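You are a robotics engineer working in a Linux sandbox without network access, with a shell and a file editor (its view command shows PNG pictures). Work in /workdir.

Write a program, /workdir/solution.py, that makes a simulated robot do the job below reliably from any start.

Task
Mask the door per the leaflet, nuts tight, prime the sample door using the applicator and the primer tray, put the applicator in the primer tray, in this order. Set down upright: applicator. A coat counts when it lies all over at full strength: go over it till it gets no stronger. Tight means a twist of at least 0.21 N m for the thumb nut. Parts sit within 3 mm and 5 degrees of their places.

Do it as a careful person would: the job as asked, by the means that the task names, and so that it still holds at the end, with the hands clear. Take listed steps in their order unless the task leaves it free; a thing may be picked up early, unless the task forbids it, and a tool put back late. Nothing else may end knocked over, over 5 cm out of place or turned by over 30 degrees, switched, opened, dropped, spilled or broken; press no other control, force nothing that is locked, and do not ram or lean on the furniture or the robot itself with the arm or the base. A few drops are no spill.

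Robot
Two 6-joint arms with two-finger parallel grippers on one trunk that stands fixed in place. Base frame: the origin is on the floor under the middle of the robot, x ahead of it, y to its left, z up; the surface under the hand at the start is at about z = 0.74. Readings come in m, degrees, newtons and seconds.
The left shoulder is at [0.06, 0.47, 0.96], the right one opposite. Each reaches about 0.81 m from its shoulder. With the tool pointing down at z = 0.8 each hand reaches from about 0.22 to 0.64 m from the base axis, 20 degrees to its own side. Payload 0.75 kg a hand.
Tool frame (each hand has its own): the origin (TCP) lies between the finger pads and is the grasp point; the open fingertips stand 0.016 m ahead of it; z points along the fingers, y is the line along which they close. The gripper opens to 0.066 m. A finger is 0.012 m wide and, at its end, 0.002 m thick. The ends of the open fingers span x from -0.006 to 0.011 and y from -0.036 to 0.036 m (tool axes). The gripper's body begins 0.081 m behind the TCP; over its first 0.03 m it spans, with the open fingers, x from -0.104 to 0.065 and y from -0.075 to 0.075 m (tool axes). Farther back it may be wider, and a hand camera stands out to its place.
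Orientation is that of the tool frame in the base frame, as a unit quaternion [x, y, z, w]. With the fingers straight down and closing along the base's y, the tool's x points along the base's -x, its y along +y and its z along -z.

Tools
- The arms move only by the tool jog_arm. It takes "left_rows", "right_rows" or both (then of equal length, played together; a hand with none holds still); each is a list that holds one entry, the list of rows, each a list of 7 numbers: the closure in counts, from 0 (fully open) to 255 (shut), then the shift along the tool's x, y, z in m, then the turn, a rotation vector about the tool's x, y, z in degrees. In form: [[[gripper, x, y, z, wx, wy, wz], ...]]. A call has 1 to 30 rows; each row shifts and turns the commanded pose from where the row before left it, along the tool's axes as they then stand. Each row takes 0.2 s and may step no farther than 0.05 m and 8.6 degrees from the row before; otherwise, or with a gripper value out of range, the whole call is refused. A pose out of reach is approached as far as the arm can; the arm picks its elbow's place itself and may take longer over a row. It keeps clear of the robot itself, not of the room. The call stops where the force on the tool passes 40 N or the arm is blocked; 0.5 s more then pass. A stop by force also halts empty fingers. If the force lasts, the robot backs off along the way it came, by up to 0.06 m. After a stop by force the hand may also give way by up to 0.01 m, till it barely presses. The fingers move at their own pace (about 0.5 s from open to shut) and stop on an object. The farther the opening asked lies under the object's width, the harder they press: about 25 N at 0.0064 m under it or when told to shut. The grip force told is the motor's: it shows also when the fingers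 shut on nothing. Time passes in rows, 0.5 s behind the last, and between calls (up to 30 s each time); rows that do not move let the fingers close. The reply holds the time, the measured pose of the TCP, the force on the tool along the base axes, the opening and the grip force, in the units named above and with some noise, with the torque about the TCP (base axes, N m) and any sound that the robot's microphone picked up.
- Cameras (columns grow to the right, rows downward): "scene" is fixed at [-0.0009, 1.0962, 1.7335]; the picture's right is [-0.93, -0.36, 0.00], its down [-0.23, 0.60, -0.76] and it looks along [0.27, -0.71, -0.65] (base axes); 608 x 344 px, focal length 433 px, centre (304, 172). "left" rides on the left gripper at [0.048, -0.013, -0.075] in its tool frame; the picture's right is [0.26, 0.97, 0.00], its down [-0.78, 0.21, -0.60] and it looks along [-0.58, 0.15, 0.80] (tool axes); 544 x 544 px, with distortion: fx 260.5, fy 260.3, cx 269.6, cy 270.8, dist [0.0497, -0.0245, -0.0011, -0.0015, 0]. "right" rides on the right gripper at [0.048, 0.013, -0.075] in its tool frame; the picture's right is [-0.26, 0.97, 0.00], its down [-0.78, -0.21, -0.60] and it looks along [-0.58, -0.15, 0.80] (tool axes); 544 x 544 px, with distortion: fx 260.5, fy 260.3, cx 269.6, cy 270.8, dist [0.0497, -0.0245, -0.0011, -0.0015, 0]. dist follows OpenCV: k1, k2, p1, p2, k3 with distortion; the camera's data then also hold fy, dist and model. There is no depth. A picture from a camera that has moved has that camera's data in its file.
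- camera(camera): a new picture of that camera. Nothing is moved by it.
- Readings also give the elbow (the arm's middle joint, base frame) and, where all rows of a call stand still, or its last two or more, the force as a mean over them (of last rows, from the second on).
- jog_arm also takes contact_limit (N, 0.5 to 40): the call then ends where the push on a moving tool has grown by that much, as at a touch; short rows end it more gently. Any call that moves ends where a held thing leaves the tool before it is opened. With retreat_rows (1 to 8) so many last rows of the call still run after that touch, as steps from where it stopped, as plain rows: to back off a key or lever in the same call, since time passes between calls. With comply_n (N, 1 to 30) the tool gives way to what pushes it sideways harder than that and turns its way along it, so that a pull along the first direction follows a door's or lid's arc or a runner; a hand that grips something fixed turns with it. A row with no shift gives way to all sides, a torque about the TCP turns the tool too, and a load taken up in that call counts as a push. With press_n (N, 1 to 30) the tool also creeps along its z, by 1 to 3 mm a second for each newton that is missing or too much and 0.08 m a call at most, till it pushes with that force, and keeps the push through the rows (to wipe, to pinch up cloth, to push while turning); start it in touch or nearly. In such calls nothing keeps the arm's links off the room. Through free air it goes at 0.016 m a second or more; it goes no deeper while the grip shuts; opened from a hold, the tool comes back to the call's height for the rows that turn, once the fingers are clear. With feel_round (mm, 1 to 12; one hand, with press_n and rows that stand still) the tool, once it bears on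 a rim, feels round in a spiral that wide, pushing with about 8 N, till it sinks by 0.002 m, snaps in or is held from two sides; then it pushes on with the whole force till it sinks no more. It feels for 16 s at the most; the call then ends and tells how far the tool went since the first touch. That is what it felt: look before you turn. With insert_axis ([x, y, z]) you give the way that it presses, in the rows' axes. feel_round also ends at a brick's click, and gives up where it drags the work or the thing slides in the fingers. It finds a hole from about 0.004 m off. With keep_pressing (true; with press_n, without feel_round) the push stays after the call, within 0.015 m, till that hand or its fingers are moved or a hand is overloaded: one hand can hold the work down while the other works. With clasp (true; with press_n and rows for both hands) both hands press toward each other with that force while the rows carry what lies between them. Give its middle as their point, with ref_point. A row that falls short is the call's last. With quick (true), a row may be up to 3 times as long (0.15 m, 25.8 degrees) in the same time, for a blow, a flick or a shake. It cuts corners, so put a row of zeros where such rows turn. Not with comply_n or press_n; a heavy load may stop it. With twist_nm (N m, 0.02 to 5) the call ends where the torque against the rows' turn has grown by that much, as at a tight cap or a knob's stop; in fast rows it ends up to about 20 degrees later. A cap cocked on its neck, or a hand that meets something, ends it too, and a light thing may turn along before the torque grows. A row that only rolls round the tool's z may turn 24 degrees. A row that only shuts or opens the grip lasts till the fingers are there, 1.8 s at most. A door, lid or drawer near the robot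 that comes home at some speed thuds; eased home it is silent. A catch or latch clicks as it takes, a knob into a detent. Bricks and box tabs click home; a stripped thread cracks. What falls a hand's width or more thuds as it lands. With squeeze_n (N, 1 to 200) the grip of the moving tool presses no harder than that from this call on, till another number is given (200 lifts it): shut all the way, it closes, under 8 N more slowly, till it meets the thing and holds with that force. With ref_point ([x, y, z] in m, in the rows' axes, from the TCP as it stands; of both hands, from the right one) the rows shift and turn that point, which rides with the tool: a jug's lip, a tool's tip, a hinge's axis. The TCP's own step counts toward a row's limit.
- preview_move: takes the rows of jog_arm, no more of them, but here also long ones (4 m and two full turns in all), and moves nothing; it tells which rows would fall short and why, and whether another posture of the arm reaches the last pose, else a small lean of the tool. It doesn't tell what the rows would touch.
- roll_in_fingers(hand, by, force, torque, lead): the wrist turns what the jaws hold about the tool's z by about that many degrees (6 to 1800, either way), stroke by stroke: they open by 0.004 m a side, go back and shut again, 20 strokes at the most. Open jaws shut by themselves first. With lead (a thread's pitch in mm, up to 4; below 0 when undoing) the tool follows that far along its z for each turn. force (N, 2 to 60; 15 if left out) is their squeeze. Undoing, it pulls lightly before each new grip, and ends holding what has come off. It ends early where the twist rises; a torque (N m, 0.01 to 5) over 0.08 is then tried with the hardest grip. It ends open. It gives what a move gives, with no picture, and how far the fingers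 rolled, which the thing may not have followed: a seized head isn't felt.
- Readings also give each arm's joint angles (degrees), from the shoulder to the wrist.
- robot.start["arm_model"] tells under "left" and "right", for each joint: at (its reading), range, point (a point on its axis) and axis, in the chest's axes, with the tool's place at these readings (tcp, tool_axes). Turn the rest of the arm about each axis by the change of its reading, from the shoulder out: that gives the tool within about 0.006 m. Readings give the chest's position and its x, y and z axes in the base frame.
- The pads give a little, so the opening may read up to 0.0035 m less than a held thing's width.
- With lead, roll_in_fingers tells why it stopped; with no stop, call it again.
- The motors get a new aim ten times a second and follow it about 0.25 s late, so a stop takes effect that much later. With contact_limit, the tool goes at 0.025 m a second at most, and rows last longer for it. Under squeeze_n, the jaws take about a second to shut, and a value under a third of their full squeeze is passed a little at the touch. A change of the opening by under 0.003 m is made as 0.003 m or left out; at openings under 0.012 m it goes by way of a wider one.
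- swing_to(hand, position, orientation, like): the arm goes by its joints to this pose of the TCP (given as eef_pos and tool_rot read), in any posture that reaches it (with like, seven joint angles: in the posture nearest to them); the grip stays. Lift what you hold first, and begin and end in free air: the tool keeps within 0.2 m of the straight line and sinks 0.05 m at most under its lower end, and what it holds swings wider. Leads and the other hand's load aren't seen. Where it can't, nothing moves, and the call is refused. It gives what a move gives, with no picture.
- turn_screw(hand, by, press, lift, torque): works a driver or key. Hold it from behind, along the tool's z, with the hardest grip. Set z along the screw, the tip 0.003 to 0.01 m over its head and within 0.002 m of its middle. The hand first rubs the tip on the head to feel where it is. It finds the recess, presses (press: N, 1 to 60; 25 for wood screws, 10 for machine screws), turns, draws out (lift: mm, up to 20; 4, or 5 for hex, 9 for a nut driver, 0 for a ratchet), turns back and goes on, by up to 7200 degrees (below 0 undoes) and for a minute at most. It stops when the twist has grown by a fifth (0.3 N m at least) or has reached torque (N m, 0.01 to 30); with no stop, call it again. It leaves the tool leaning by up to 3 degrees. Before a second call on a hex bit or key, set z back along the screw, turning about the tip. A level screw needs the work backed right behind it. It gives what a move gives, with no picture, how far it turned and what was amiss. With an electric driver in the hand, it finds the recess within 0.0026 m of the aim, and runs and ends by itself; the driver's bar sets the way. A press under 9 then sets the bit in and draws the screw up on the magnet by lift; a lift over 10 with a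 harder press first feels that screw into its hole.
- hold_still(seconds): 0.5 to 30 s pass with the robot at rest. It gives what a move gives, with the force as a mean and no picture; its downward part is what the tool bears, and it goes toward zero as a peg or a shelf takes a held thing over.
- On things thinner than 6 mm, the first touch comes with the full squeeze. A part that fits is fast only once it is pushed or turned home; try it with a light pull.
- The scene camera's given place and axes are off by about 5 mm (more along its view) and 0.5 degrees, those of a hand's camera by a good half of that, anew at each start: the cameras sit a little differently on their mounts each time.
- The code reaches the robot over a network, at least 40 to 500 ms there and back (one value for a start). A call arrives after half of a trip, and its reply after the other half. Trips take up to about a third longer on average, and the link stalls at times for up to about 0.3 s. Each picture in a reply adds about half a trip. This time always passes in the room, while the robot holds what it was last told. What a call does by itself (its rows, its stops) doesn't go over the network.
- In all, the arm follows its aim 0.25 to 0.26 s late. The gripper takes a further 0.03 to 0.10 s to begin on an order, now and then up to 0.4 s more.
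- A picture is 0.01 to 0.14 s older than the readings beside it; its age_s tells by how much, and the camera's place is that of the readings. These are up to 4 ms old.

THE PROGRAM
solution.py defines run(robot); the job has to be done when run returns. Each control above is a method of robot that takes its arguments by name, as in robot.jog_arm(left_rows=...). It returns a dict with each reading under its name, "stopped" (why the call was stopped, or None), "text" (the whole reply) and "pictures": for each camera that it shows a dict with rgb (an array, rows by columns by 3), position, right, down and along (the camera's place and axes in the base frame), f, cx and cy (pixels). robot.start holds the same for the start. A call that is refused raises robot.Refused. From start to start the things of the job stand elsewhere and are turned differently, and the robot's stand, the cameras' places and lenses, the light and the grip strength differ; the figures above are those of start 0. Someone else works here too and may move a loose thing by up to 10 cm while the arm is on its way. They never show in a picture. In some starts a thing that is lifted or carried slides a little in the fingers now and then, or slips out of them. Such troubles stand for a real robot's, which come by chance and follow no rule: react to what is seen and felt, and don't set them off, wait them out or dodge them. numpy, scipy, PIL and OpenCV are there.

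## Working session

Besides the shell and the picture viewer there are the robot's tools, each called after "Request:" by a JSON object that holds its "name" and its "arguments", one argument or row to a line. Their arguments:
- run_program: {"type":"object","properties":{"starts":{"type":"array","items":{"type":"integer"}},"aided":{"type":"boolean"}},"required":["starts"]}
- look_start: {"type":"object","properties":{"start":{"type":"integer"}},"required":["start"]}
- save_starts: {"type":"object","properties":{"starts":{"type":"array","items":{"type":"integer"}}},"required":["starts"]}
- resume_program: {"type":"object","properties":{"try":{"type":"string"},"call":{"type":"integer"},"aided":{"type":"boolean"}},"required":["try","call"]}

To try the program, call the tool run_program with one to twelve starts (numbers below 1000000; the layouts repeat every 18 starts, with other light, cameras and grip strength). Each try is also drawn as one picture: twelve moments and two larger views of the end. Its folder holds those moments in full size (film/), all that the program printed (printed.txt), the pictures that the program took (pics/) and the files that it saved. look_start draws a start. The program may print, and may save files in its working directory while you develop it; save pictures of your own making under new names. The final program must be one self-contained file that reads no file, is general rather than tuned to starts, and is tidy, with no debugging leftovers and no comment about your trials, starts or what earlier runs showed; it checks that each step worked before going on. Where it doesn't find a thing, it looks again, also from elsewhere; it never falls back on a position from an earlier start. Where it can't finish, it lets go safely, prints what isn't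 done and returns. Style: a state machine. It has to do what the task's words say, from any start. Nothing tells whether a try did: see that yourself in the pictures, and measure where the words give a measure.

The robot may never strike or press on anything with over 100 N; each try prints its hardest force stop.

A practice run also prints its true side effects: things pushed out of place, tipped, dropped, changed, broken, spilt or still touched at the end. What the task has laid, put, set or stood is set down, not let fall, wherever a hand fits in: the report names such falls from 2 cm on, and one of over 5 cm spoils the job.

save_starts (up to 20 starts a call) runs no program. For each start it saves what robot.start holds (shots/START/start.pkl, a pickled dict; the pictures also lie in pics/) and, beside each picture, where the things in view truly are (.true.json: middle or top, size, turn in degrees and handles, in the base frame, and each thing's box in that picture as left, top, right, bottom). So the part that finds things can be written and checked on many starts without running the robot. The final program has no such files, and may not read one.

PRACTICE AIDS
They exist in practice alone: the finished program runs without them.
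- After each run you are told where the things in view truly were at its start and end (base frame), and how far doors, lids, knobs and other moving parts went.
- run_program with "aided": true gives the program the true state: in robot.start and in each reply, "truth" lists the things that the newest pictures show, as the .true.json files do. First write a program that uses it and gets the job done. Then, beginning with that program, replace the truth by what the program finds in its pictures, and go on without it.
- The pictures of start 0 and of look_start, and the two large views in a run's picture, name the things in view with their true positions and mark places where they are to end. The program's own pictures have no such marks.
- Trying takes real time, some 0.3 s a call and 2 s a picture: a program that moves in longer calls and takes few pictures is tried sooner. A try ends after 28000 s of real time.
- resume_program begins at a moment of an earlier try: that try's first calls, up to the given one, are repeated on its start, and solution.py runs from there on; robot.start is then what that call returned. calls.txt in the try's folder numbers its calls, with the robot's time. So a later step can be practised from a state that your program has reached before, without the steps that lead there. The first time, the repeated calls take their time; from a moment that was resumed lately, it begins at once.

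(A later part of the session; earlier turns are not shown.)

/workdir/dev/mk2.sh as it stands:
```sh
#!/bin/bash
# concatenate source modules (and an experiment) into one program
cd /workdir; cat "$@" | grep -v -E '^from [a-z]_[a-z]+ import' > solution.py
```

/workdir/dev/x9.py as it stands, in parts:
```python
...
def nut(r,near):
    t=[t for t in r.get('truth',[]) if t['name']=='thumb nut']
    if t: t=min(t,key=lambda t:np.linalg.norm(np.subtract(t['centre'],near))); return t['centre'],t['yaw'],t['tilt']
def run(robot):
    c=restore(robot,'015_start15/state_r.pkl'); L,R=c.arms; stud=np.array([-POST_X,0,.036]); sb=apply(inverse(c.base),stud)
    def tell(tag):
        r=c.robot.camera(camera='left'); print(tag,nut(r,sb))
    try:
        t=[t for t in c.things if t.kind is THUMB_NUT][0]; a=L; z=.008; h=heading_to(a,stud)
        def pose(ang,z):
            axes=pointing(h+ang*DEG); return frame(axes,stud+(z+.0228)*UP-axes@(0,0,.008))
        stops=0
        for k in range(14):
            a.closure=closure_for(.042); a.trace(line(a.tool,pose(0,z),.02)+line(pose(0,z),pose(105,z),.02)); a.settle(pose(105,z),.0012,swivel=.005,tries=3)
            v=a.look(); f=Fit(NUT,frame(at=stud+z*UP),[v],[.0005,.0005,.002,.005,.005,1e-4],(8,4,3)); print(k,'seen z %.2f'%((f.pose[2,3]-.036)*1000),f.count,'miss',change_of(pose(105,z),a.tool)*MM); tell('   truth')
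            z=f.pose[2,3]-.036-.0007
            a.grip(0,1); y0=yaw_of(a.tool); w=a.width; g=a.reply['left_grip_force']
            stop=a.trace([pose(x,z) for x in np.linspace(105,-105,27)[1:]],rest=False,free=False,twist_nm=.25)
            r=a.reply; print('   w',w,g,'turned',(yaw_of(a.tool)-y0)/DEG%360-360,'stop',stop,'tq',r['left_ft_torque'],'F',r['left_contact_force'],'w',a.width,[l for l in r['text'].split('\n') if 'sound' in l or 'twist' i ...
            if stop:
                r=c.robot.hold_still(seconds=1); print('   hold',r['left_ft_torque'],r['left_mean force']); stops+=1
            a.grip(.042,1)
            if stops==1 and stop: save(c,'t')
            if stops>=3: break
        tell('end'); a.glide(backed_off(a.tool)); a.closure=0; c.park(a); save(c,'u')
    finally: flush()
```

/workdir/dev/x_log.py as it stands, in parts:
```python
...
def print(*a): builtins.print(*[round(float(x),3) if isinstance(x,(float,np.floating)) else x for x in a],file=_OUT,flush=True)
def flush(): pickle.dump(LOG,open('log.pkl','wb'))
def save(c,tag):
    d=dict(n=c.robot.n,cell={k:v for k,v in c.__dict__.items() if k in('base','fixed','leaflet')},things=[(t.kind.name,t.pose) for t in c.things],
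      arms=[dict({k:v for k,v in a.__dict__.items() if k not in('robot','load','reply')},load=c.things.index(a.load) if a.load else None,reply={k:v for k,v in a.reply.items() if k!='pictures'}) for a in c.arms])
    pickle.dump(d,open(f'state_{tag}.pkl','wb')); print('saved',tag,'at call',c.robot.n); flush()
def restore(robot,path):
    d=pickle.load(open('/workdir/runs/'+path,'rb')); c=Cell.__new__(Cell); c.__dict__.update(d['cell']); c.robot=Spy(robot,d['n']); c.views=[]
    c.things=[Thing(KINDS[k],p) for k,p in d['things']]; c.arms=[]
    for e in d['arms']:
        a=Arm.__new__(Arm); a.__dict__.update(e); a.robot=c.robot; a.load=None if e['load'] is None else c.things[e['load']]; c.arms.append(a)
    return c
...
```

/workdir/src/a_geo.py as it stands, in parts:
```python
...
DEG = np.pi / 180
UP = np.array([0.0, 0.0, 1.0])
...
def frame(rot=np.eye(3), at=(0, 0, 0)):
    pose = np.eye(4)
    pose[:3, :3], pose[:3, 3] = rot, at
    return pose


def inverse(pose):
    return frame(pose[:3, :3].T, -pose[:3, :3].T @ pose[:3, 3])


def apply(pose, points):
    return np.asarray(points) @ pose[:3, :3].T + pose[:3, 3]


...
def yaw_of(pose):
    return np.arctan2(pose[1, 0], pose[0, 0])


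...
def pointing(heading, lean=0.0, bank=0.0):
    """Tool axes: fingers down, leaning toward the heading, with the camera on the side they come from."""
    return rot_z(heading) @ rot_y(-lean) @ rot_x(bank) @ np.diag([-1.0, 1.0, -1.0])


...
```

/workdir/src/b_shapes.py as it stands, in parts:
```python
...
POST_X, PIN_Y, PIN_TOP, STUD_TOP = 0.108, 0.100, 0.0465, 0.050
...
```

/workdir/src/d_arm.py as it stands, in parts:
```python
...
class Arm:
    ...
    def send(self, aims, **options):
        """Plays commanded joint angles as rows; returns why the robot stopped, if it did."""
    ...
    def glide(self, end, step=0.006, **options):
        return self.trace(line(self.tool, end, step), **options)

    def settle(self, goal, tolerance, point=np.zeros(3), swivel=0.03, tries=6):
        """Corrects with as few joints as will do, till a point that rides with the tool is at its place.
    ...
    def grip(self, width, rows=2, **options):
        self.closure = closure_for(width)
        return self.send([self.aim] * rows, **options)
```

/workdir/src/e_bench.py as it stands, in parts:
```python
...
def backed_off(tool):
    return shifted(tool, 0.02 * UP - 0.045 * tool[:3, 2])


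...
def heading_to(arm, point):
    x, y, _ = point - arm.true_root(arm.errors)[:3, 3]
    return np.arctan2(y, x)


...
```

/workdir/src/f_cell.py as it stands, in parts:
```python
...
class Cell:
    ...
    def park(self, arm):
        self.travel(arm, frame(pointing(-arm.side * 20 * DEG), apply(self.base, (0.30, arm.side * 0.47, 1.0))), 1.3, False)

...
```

```bash
cd /workdir; d=$(ls -d runs/* | tail -1); echo $d; cat $d/out.txt
```

```text
runs/016_start15
0 seen z 8.05 37 miss [-0.74 -0.66  0.07  0.3   0.01 -0.38]
   truth ([0.287, 0.08, 0.798], 83.0, 0)
   w 0.026 33.3 turned -208.946 stop None tq [0.27, 0.34, 0.09] F [3.5, -7.2, -10.6] w 0.026 []
1 seen z 7.52 39 miss [-0.67  0.88 -0.12 -0.26 -0.1  -0.31]
   truth ([0.287, 0.08, 0.797], -125.0, 0)
   w 0.026 33.2 turned -209.452 stop None tq [-0.51, -0.29, 0.03] F [0.5, -3.4, 2.1] w 0.026 []
2 seen z 6.66 38 miss [ 1.14  0.24 -0.18  0.03 -0.34  0.12]
   truth ([0.287, 0.08, 0.796], 28.0, 0)
   w 0.026 32.6 turned -209.716 stop None tq [-0.04, 0.15, 0.08] F [-3.2, 3.9, 6.6] w 0.026 []
3 seen z 6.07 37 miss [-0.09 -0.34  0.38  0.3  -0.19 -0.94]
   truth ([0.287, 0.08, 0.796], 180.0, 0)
   w 0.026 32.6 turned -208.053 stop None tq [0.26, 0.42, 0.1] F [1.9, -4.3, 7.1] w 0.026 []
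4 seen z 5.05 37 miss [-0.46  0.71 -0.14  0.38 -0.18 -1.23]
   truth ([0.287, 0.08, 0.795], -28.0, 0)
   w 0.026 32.6 turned -208.352 stop None tq [-0.43, -0.29, 0.02] F [-4.4, 2.5, 8.0] w 0.026 []
5 seen z 4.29 34 miss [ 0.84 -0.78 -0.3   0.07 -0.05 -0.53]
   truth ([0.287, 0.08, 0.794], 123.0, 0)
   w 0.026 32.8 turned -209.462 stop None tq [0.19, 0.19, 0.0] F [2.2, -6.6, -6.3] w 0.026 []
6 seen z 3.65 36 miss [ 0.42  0.07  0.57 -0.28  0.    0.06]
   truth ([0.287, 0.08, 0.794], -87.0, 0)
   w 0.026 33.3 turned -209.797 stop None tq [-0.56, -0.21, 0.13] F [-3.8, 8.0, 3.5] w 0.026 []
7 seen z 2.81 36 miss [ 0.84  0.65 -0.04  0.2  -0.21 -0.62]
   truth ([0.287, 0.08, 0.793], 62.0, 0)
   w 0.026 33.3 turned -209.719 stop None tq [-0.45, -0.36, 0.0] F [0.2, -3.0, 2.4] w 0.026 []
8 seen z 2.39 37 miss [ 0.17 -0.43  0.4  -0.09  0.42  0.43]
   truth ([0.287, 0.08, 0.792], -149.0, 0)
   w 0.026 33.0 turned -209.946 stop None tq [0.2, 0.34, 0.1] F [5.9, -11.5, 3.3] w 0.026 []
9 seen z 1.28 37 miss [-0.06  0.04  0.41  0.55  0.34 -0.21]
   truth ([0.287, 0.08, 0.791], 1.0, 0)
   w 0.026 33.6 turned -209.538 stop None tq [-0.06, 0.09, 0.02] F [7.3, -13.9, -7.3] w 0.026 []
10 seen z 0.83 38 miss [ 0.08 -0.15 -0.34  0.51 -0.33 -0.56]
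   truth ([0.287, 0.08, 0.791], 151.0, 0)
   w 0.026 33.2 turned -101.375 stop stopped in row 14 (left hand): the torque grew by the amount asked; the commanded pose is now the measured one tq [0.29, 0.09, -0.29] F [1.0, -1.9, 1.4] w 0.026 []
   hold [0.3, -0.01, -0.23] [1.46, -2.73, 1.48]
saved t at call 290
11 seen z 0.88 36 miss [ 0.72  0.43  0.11  0.07 -0.18 -0.07]
   truth ([0.287, 0.08, 0.79], 55.0, 0)
   w 0.026 32.8 turned -7.643 stop stopped in row 3 (left hand): the torque grew by the amount asked; the commanded pose is now the measured one tq [-0.31, -0.22, -0.37] F [-5.7, 9.1, 0.8] w 0.026 []
   hold [-0.42, -0.3, -0.26] [-5.2, 8.73, 0.0]
12 seen z 0.76 38 miss [ 0.29 -0.14  0.07  0.48  0.08  1.4 ]
   truth ([0.287, 0.08, 0.79], 54.0, 0)
   w 0.026 33.6 turned -9.738 stop stopped in row 3 (left hand): the torque grew by the amount asked; the commanded pose is now the measured one tq [0.28, 0.13, -0.35] F [1.5, -1.6, 1.4] w 0.026 []
   hold [0.13, -0.04, -0.28] [1.12, -1.68, 1.56]
end ([0.287, 0.08, 0.79], 54.0, 0)
saved u at call 309
```

```bash
cd /workdir; cat > dev/x10.py <<'E'
from x_log import *
def nut(r,near):
    t=[t for t in r.get('truth',[]) if t['name']=='thumb nut']
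    if t: t=min(t,key=lambda t:np.linalg.norm(np.subtract(t['centre'],near))); return t['centre'],t['yaw'],t['tilt']
def run(robot):
    c=restore(robot,'016_start15/state_t.pkl'); L,R=c.arms; stud=np.array([-POST_X,0,.036]); sb=apply(inverse(c.base),stud)
    def tell():
        return nut(c.robot.camera(camera='left'),sb)
    try:
        a=L; z=.0003; h=heading_to(a,stud)
        def pose(ang,z):
            axes=pointing(h+ang*DEG); return frame(axes,stud+(z+.0228)*UP-axes@(0,0,.008))
        for sq in (10,18,200):
            a.glide(pose(30,z),.02); a.settle(pose(30,z),.0012,swivel=.005,tries=3)
            a.grip(0,1,squeeze_n=sq); a.grip(0,3); print('squeeze',sq,a.reply['left_grip_force'],a.width,a.reply['left_ft_torque'],tell()); y0=yaw_of(a.tool); q=a.aim.copy()
            for x in (3,6,9,12,16,24,40):
                q2=q.copy(); q2[5]+=x*DEG; a.send([q2]*3); r=a.reply
                print('   cmd',x,'turned %.1f'%((yaw_of(a.tool)-y0)/DEG),r['stopped'],'tq',r['left_ft_torque'],tell() if x in(9,16,40) else '',[l for l in r['text'].split('\n') if 'sound' in l or 'twist' in l])
            a.grip(.042,2); print('  open',a.reply['left_ft_torque'],tell())
        a.glide(backed_off(a.tool)); a.closure=0; c.park(a); save(c,'u')
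    finally: flush()
E
dev/mk2.sh src/[a-f]_*.py dev/x_log.py dev/x10.py
```

```text
(no output)
```

Request:
{"name": "resume_program", "arguments": {
  "try": "016_start15",
  "call": 290,
  "aided": true
}}

```text
start 15: the program ran to its end; ended at 736 s after 54 calls; force stops 0; side effects: none; picture: runs/017_start15/film.png
truly, at the start (base frame, m): end shield middle [0.401, 0.278, 0.75], turned -89.0 degrees; side shield middle [0.366, 0.363, 0.751], turned -2.0 degrees; end shield middle [0.424, -0.202, 0.75], turned 2.0 degrees; side shield middle [0.455, 0.532, 0.751], turned 21.0 degrees; thumb nut middle [0.32, -0.265, 0.754], turned -144.0 degrees; thumb nut middle [0.344, -0.195, 0.754], turned -19.0 degrees; applicator middle [0.32, -0.406, 0.769], turned 94.0 degrees; sample door middle [0.395, 0.08, 0.761], turned -90.0 degrees; primer tray middle [0.552, -0.225, 0.749], turned 170.0 degrees; mask tray top [0.552, -0.225, 0.744], turned 170.0 degrees
truly, at the end (base frame, m): end shield middle [0.395, 0.18, 0.781], turned -90.0 degrees; side shield middle [0.312, 0.08, 0.781], turned 90.0 degrees; end shield middle [0.396, -0.019, 0.781], turned 90.0 degrees; side shield middle [0.478, 0.081, 0.781], turned -90.0 degrees; thumb nut middle [0.32, -0.265, 0.754], turned -144.0 degrees; thumb nut middle [0.287, 0.08, 0.79], turned 53.0 degrees; applicator middle [0.32, -0.406, 0.769], turned 94.0 degrees; sample door middle [0.395, 0.08, 0.761], turned -90.0 degrees; primer tray middle [0.552, -0.225, 0.749], turned 170.0 degrees; mask tray top [0.552, -0.225, 0.744], turned 170.0 degrees
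```

```bash
cd /workdir; d=$(ls -d runs/* | tail -1); echo $d; cat $d/out.txt
```

```text
runs/017_start15
squeeze 10 8.4 0.027 [-0.36, -0.03, 0.06] ([0.287, 0.08, 0.79], 55.0, 0)
   cmd 3 turned -2.4 None tq [-0.27, -0.23, 0.11]  []
   cmd 6 turned -5.1 None tq [-0.17, -0.02, 0.22]  []
   cmd 9 turned -8.2 None tq [-0.16, 0.03, 0.25] ([0.287, 0.08, 0.79], 55.0, 0) []
   cmd 12 turned -11.5 None tq [0.27, 0.3, 0.13]  []
   cmd 16 turned -15.6 None tq [-0.4, -0.09, 0.13] ([0.287, 0.08, 0.79], 55.0, 0) []
   cmd 24 turned -23.2 None tq [0.29, 0.22, 0.21]  []
   cmd 40 turned -39.1 None tq [-0.05, -0.03, 0.25] ([0.287, 0.08, 0.79], 55.0, 0) []
  open [0.29, 0.09, 0.0] ([0.287, 0.08, 0.79], 55.0, 0)
squeeze 18 15.3 0.027 [-0.22, -0.36, -0.01] ([0.287, 0.08, 0.79], 55.0, 0)
   cmd 3 turned -2.1 None tq [-0.25, -0.21, 0.18]  []
   cmd 6 turned -5.2 None tq [-0.32, -0.05, 0.31]  []
   cmd 9 turned -8.4 None tq [-0.31, 0.03, 0.3] ([0.287, 0.08, 0.79], 55.0, 0) []
   cmd 12 turned -11.2 None tq [-0.18, -0.02, 0.23]  []
   cmd 16 turned -15.6 None tq [0.13, 0.28, 0.15] ([0.287, 0.08, 0.79], 55.0, 0) []
   cmd 24 turned -23.0 None tq [-0.38, 0.04, 0.31]  []
   cmd 40 turned -39.0 None tq [0.44, 0.22, 0.29] ([0.287, 0.08, 0.79], 55.0, 0) []
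  open [0.36, 0.13, -0.03] ([0.287, 0.08, 0.79], 55.0, 0)
squeeze 200 33.1 0.027 [0.2, -0.07, 0.0] ([0.287, 0.08, 0.79], 55.0, 0)
   cmd 3 turned -1.0 None tq [0.17, 0.04, 0.58]  []
   cmd 6 turned -4.5 None tq [-0.14, -0.1, 0.46]  []
   cmd 9 turned -7.7 None tq [0.14, 0.06, 0.45] ([0.287, 0.08, 0.79], 54.0, 0) []
   cmd 12 turned -10.6 None tq [-0.11, 0.06, 0.32]  []
   cmd 16 turned -15.1 None tq [-0.48, 0.0, 0.22] ([0.287, 0.08, 0.79], 54.0, 0) []
   cmd 24 turned -22.3 None tq [-0.3, -0.03, 0.5]  []
   cmd 40 turned -38.5 None tq [0.43, 0.19, 0.36] ([0.287, 0.08, 0.79], 53.0, 0) []
  open [0.29, 0.11, -0.03] ([0.287, 0.08, 0.79], 53.0, 0)
saved u at call 344
```

```bash
cd /workdir && ls && ls src dev runs && cat src/a_geo.py src/b_shapes.py
```

```text
dev
mont.py
pics
runs
shots
solution.py
src
start0
view
dev:
base.py
cal.pkl
cam.pkl
e2.py
e3.py
e4.py
kin.py
lay.py
m1.py
m10.py
m11.py
m12.py
m13.py
m14.py
m15.py
m2.py
m3.py
m4.py
m5.py
m6.py
m7.py
m8.py
m9.py
mk.sh
mk2.sh
p1.py
plot.py
t1.py
t10.py
t11.py
t12.py
t13.py
t14.py
t15.py
t16.py
t17.py
t18.py
t2.py
t3.py
t4.py
t5.py
t6.py
t7.py
t8.py
t9.py
util.py
vis.py
x1.py
x10.py
x2.py
x3.py
x4.py
x5.py
x6.py
x7.py
x8.py
x9.py
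x_cal.py
x_log.py

runs:
002_start2
003_start2
003_start4
004_start2
004_start4
005_start0
005_start16
005_start2
005_start7
006_start2
006_start3
007_start2
008_start2
008_start3
009_start3
009_start7
010_start0
010_start17
010_start2
010_start5
011_start15
011_start16
012_start15
012_start16
013_start15
014_start15
015_start15
016_start15
017_start15

src:
a_geo.py
b_shapes.py
c_eye.py
d_arm.py
e_bench.py
f_cell.py
"""Masks the sample door, tightens the thumb nuts, primes the panel and puts the applicator in the tray.

Lengths are in metres, angles in radians. The work frame has its origin on the table under the middle of
the door, x away from the robot, y to its left and z up.
"""
import copy
import functools
import itertools

import cv2
import numpy as np
from scipy.optimize import least_squares
from scipy.spatial.transform import Rotation

DEG = np.pi / 180
UP = np.array([0.0, 0.0, 1.0])


class Trouble(Exception):
    """A step did not work out."""


# ---------------------------------------------------------------- geometry

def rot_x(a):
    c, s = np.cos(a), np.sin(a)
    return np.array([[1, 0, 0], [0, c, -s], [0, s, c]])


def rot_y(a):
    c, s = np.cos(a), np.sin(a)
    return np.array([[c, 0, s], [0, 1, 0], [-s, 0, c]])


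def rot_z(a):
    c, s = np.cos(a), np.sin(a)
    return np.array([[c, -s, 0], [s, c, 0], [0, 0, 1]])


def frame(rot=np.eye(3), at=(0, 0, 0)):
    pose = np.eye(4)
    pose[:3, :3], pose[:3, 3] = rot, at
    return pose


def inverse(pose):
    return frame(pose[:3, :3].T, -pose[:3, :3].T @ pose[:3, 3])


def apply(pose, points):
    return np.asarray(points) @ pose[:3, :3].T + pose[:3, 3]


def turn_of(vector):
    return cv2.Rodrigues(np.asarray(vector, float))[0]


def vector_of(rot):
    return Rotation.from_matrix(rot).as_rotvec()


def nudged(pose, change):
    """The pose shifted by change[:3] and turned by change[3:] about its own origin, in the outer axes."""
    return frame(turn_of(change[3:]) @ pose[:3, :3], pose[:3, 3] + change[:3])


def change_of(start, end):
    return np.r_[end[:3, 3] - start[:3, 3], vector_of(end[:3, :3] @ start[:3, :3].T)]


def shifted(pose, by):
    return frame(pose[:3, :3], pose[:3, 3] + by)


def line(start, end, step):
    """Poses along a straight move, a step apart."""
    change = change_of(start, end)
    count = 1 + int(max(np.linalg.norm(change[:3]), 0.15 * np.linalg.norm(change[3:])) / step)
    return [nudged(start, change * k / count) for k in range(1, count + 1)]


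def spiral(radii, depths, turns):
    """Shifts that wind round the upright, eight to a turn, from the first radius and depth to the last."""
    part = np.linspace(0, 1, round(8 * turns))
    radius, angle = np.interp(part, (0, 1), radii), 2 * np.pi * turns * part
    return np.c_[radius * np.cos(angle), radius * np.sin(angle), -np.interp(part, (0, 1), depths)]


def yaw_of(pose):
    return np.arctan2(pose[1, 0], pose[0, 0])


def unit(vector):
    return vector / np.linalg.norm(vector, axis=-1, keepdims=True)


def pointing(heading, lean=0.0, bank=0.0):
    """Tool axes: fingers down, leaning toward the heading, with the camera on the side they come from."""
    return rot_z(heading) @ rot_y(-lean) @ rot_x(bank) @ np.diag([-1.0, 1.0, -1.0])


# ---------------------------------------------------------------- kinematics, from the shoulder

UPPER_ARM, FOREARM, HAND_LENGTH = np.array([0.0595, 0.0, 0.3]), 0.3, 0.1998
UPPER_LENGTH, UPPER_BEND = np.linalg.norm(UPPER_ARM), np.arctan2(UPPER_ARM[0], UPPER_ARM[2])
JOINT_LOW = np.array([-120, -95, 28, -160, 14, -165]) * DEG
JOINT_HIGH = np.array([120, 66, 160, 160, 120, 165]) * DEG


def linkage(q):
    """The tool's pose, and a point on and the direction of each joint's axis."""
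    r0 = rot_z(q[0])
    r1 = r0 @ rot_y(q[1])
    r2 = r1 @ rot_y(q[2])
    r3 = r2 @ rot_z(q[3])
    r4 = r3 @ rot_y(q[4])
    elbow = r1 @ UPPER_ARM
    wrist = elbow + FOREARM * r2[:, 2]
    points = np.array([np.zeros(3), np.zeros(3), elbow, wrist, wrist, wrist])
    axes = np.array([UP, r0[:, 1], r0[:, 1], r2[:, 2], r3[:, 1], r4[:, 2]])
    return frame(r4 @ rot_z(q[5]), wrist + HAND_LENGTH * r4[:, 2]), points, axes


def forward(q):
    return linkage(q)[0]


def jacobian(q):
    tool, points, axes = linkage(q)
    return np.vstack([np.cross(axes, tool[:3, 3] - points).T, axes.T])


def backward(tool):
    """The joint angles for a pose of the tool, elbow up; None where it is too far."""
    wrist = tool[:3, 3] - HAND_LENGTH * tool[:3, 2]
    span = np.linalg.norm(wrist)
    if not 0.05 < span < UPPER_LENGTH + FOREARM:
        return None
    lift = np.arccos((UPPER_LENGTH ** 2 + span ** 2 - FOREARM ** 2) / (2 * UPPER_LENGTH * span))
    bend = np.arccos((span ** 2 - UPPER_LENGTH ** 2 - FOREARM ** 2) / (2 * UPPER_LENGTH * FOREARM))
    q0 = np.arctan2(wrist[1], wrist[0])
    q1 = np.arctan2(np.hypot(wrist[0], wrist[1]), wrist[2]) - lift - UPPER_BEND
    q2 = bend + UPPER_BEND
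    m = (rot_z(q0) @ rot_y(q1 + q2)).T @ tool[:3, :3]
    return np.array([q0, q1, q2, np.arctan2(m[1, 2], m[0, 2]), np.arccos(np.clip(m[2, 2], -1, 1)),
                     np.arctan2(m[2, 1], -m[2, 0])])


def gravity_load(q):
    """Roughly the torque of the arm's own weight at each joint."""
    tool, points, axes = linkage(q)
    centres = np.array([points[2] / 2, (points[2] + points[3]) / 2, points[3] + 0.08 * tool[:3, 2]])
    carried = np.array([[7.8, 6.9, 7.8]] * 2 + [[0, 6.9, 7.8]] + [[0, 0, 7.8]] * 3)
    lever = carried @ centres - carried.sum(1)[:, None] * points
    return lever[:, 0] * axes[:, 1] - lever[:, 1] * axes[:, 0]
from a_geo import *


# ---------------------------------------------------------------- shapes

def rectangle(length, width, x=0.0, y=0.0):
    return np.array([(-1, -1), (1, -1), (1, 1), (-1, 1)]) * (length / 2, width / 2) + (x, y)


def rounded(length, width, radius):
    turns = (np.arange(4)[:, None] + [0, 0.5, 1] + 2) * np.pi / 2
    arcs = radius * np.stack([np.cos(turns), np.sin(turns)], -1)
    return (rectangle(length - 2 * radius, width - 2 * radius)[:, None] + arcs).reshape(-1, 2)


def circle(diameter, x=0.0, y=0.0, corners=20):
    a = np.arange(corners) * 2 * np.pi / corners
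    return np.c_[np.cos(a), np.sin(a)] * diameter / 2 + (x, y)


def edge(start, end, outward, face_a, face_b):
    """Samples along an edge: place, direction, the side away from the colour, and its two faces' normals."""
    count = max(1, int(np.linalg.norm(end - start) / 0.003))
    places = start + np.outer((np.arange(count) + 0.5) / count, end - start)
    return np.array([(p, unit(end - start), outward, face_a, face_b) for p in places])


def sides(polygon):
    """Each side of a polygon as its ends and its outward normal; a clockwise polygon is a hole."""
    ends = np.c_[polygon, np.zeros(len(polygon))]
    return [(a, b, unit(np.cross(b - a, UP))) for a, b in zip(ends, np.roll(ends, -1, 0))]


def prism_edges(polygon, low, high, upright=True):
    walls = sides(polygon)
    found = []
    for (a, b, out), (_, _, before) in zip(walls, walls[-1:] + walls[:-1]):
        found.append(edge(a + high * UP, b + high * UP, out + UP, out, UP))
        found.append(edge(a + low * UP, b + low * UP, out - UP, out, -UP))
        if upright:
            found.append(edge(a + low * UP, a + high * UP, out + before, out, before))
    return np.concatenate(found)


def flat_edges(polygon, height):
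    return np.concatenate([edge(a + height * UP, b + height * UP, out, UP, -UP) for a, b, out in sides(polygon)])


class Shape:
    """A thing of one colour made of upright prisms, each given as polygon, foot and top.

    Holes go through the first prism. Marks are further borders of the colour, lines are steps within it.
    """

    def __init__(self, colour, prisms, holes=(), marks=(), edges=None, lines=None):
        self.colour, self.prisms, self.lines = colour, prisms, lines
        outer = [prism_edges(*p) for p in prisms]
        self.solids = [e[:, 0] for e in outer]
        self.edges = np.concatenate(outer) if edges is None else edges
        self.holes = np.array([(x, y, prisms[0][2] - PLATE) for x, y in holes])
        self.marks = [*marks, *(prism_edges(circle(0.009, x, y, 10)[::-1], *prisms[0][1:], False) for x, y in holes)]
        self.face = flat_edges(prisms[0][0], prisms[0][2])[:, 0]
        self.points = np.concatenate([s[::max(1, len(s) // 120)] for s in self.solids])
        self.boxes = [(np.r_[p.min(0), low], np.r_[p.max(0), high]) for p, low, high in prisms]


DOOR_TOP, PANEL_TOP, PLATE = 0.030, 0.027, 0.003
PANEL = np.array([0.090, 0.150])
POST_X, PIN_Y, PIN_TOP, STUD_TOP = 0.108, 0.100, 0.0465, 0.050
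DOOR = Shape('wood', [(rectangle(0.180, 0.240), 0.012, DOOR_TOP)],
             edges=flat_edges(rectangle(0.179, 0.239), DOOR_TOP),
             lines=flat_edges(rectangle(*PANEL + 0.0005)[::-1], DOOR_TOP))
END_SHIELD = Shape('blue', [(rectangle(0.244, 0.050), 0.0015, PLATE), (rectangle(0.054, 0.013), PLATE, 0.021)],
                   [(x, 0) for x in (-POST_X, POST_X)])
HOLE_Y, HANDLE_Y = 0.0245, -0.0205
SIDE_SHIELD = Shape('orange', [(rectangle(0.250, 0.077), 0.0045, 2 * PLATE),
                               (rectangle(0.058, 0.014, 0, HANDLE_Y), 2 * PLATE, 0.022)],
                    [(x, HOLE_Y) for x in (-PIN_Y, 0, PIN_Y)])
NUT = Shape('black', [(circle(0.0277), 0.0175, 0.028), (circle(0.0175), 0.0, 0.0175)],
            marks=[flat_edges(circle(0.0085, corners=12), 0.028)])
PAD = np.array([0.060, 0.040])
APPLICATOR = Shape('green', [(rectangle(*PAD), 0.010, 0.017), (rounded(0.044, 0.022, 0.004), 0.017, 0.0575)])
PRIMER, PRIMER_TOP = np.array([0.104, 0.094]), 0.004
TRAY = Shape('black', [(rounded(0.110, 0.100, 0.007), 0.002, 0.018)],
             marks=[prism_edges(rectangle(*PRIMER)[::-1], PRIMER_TOP + 0.001, 0.018, False)])
```

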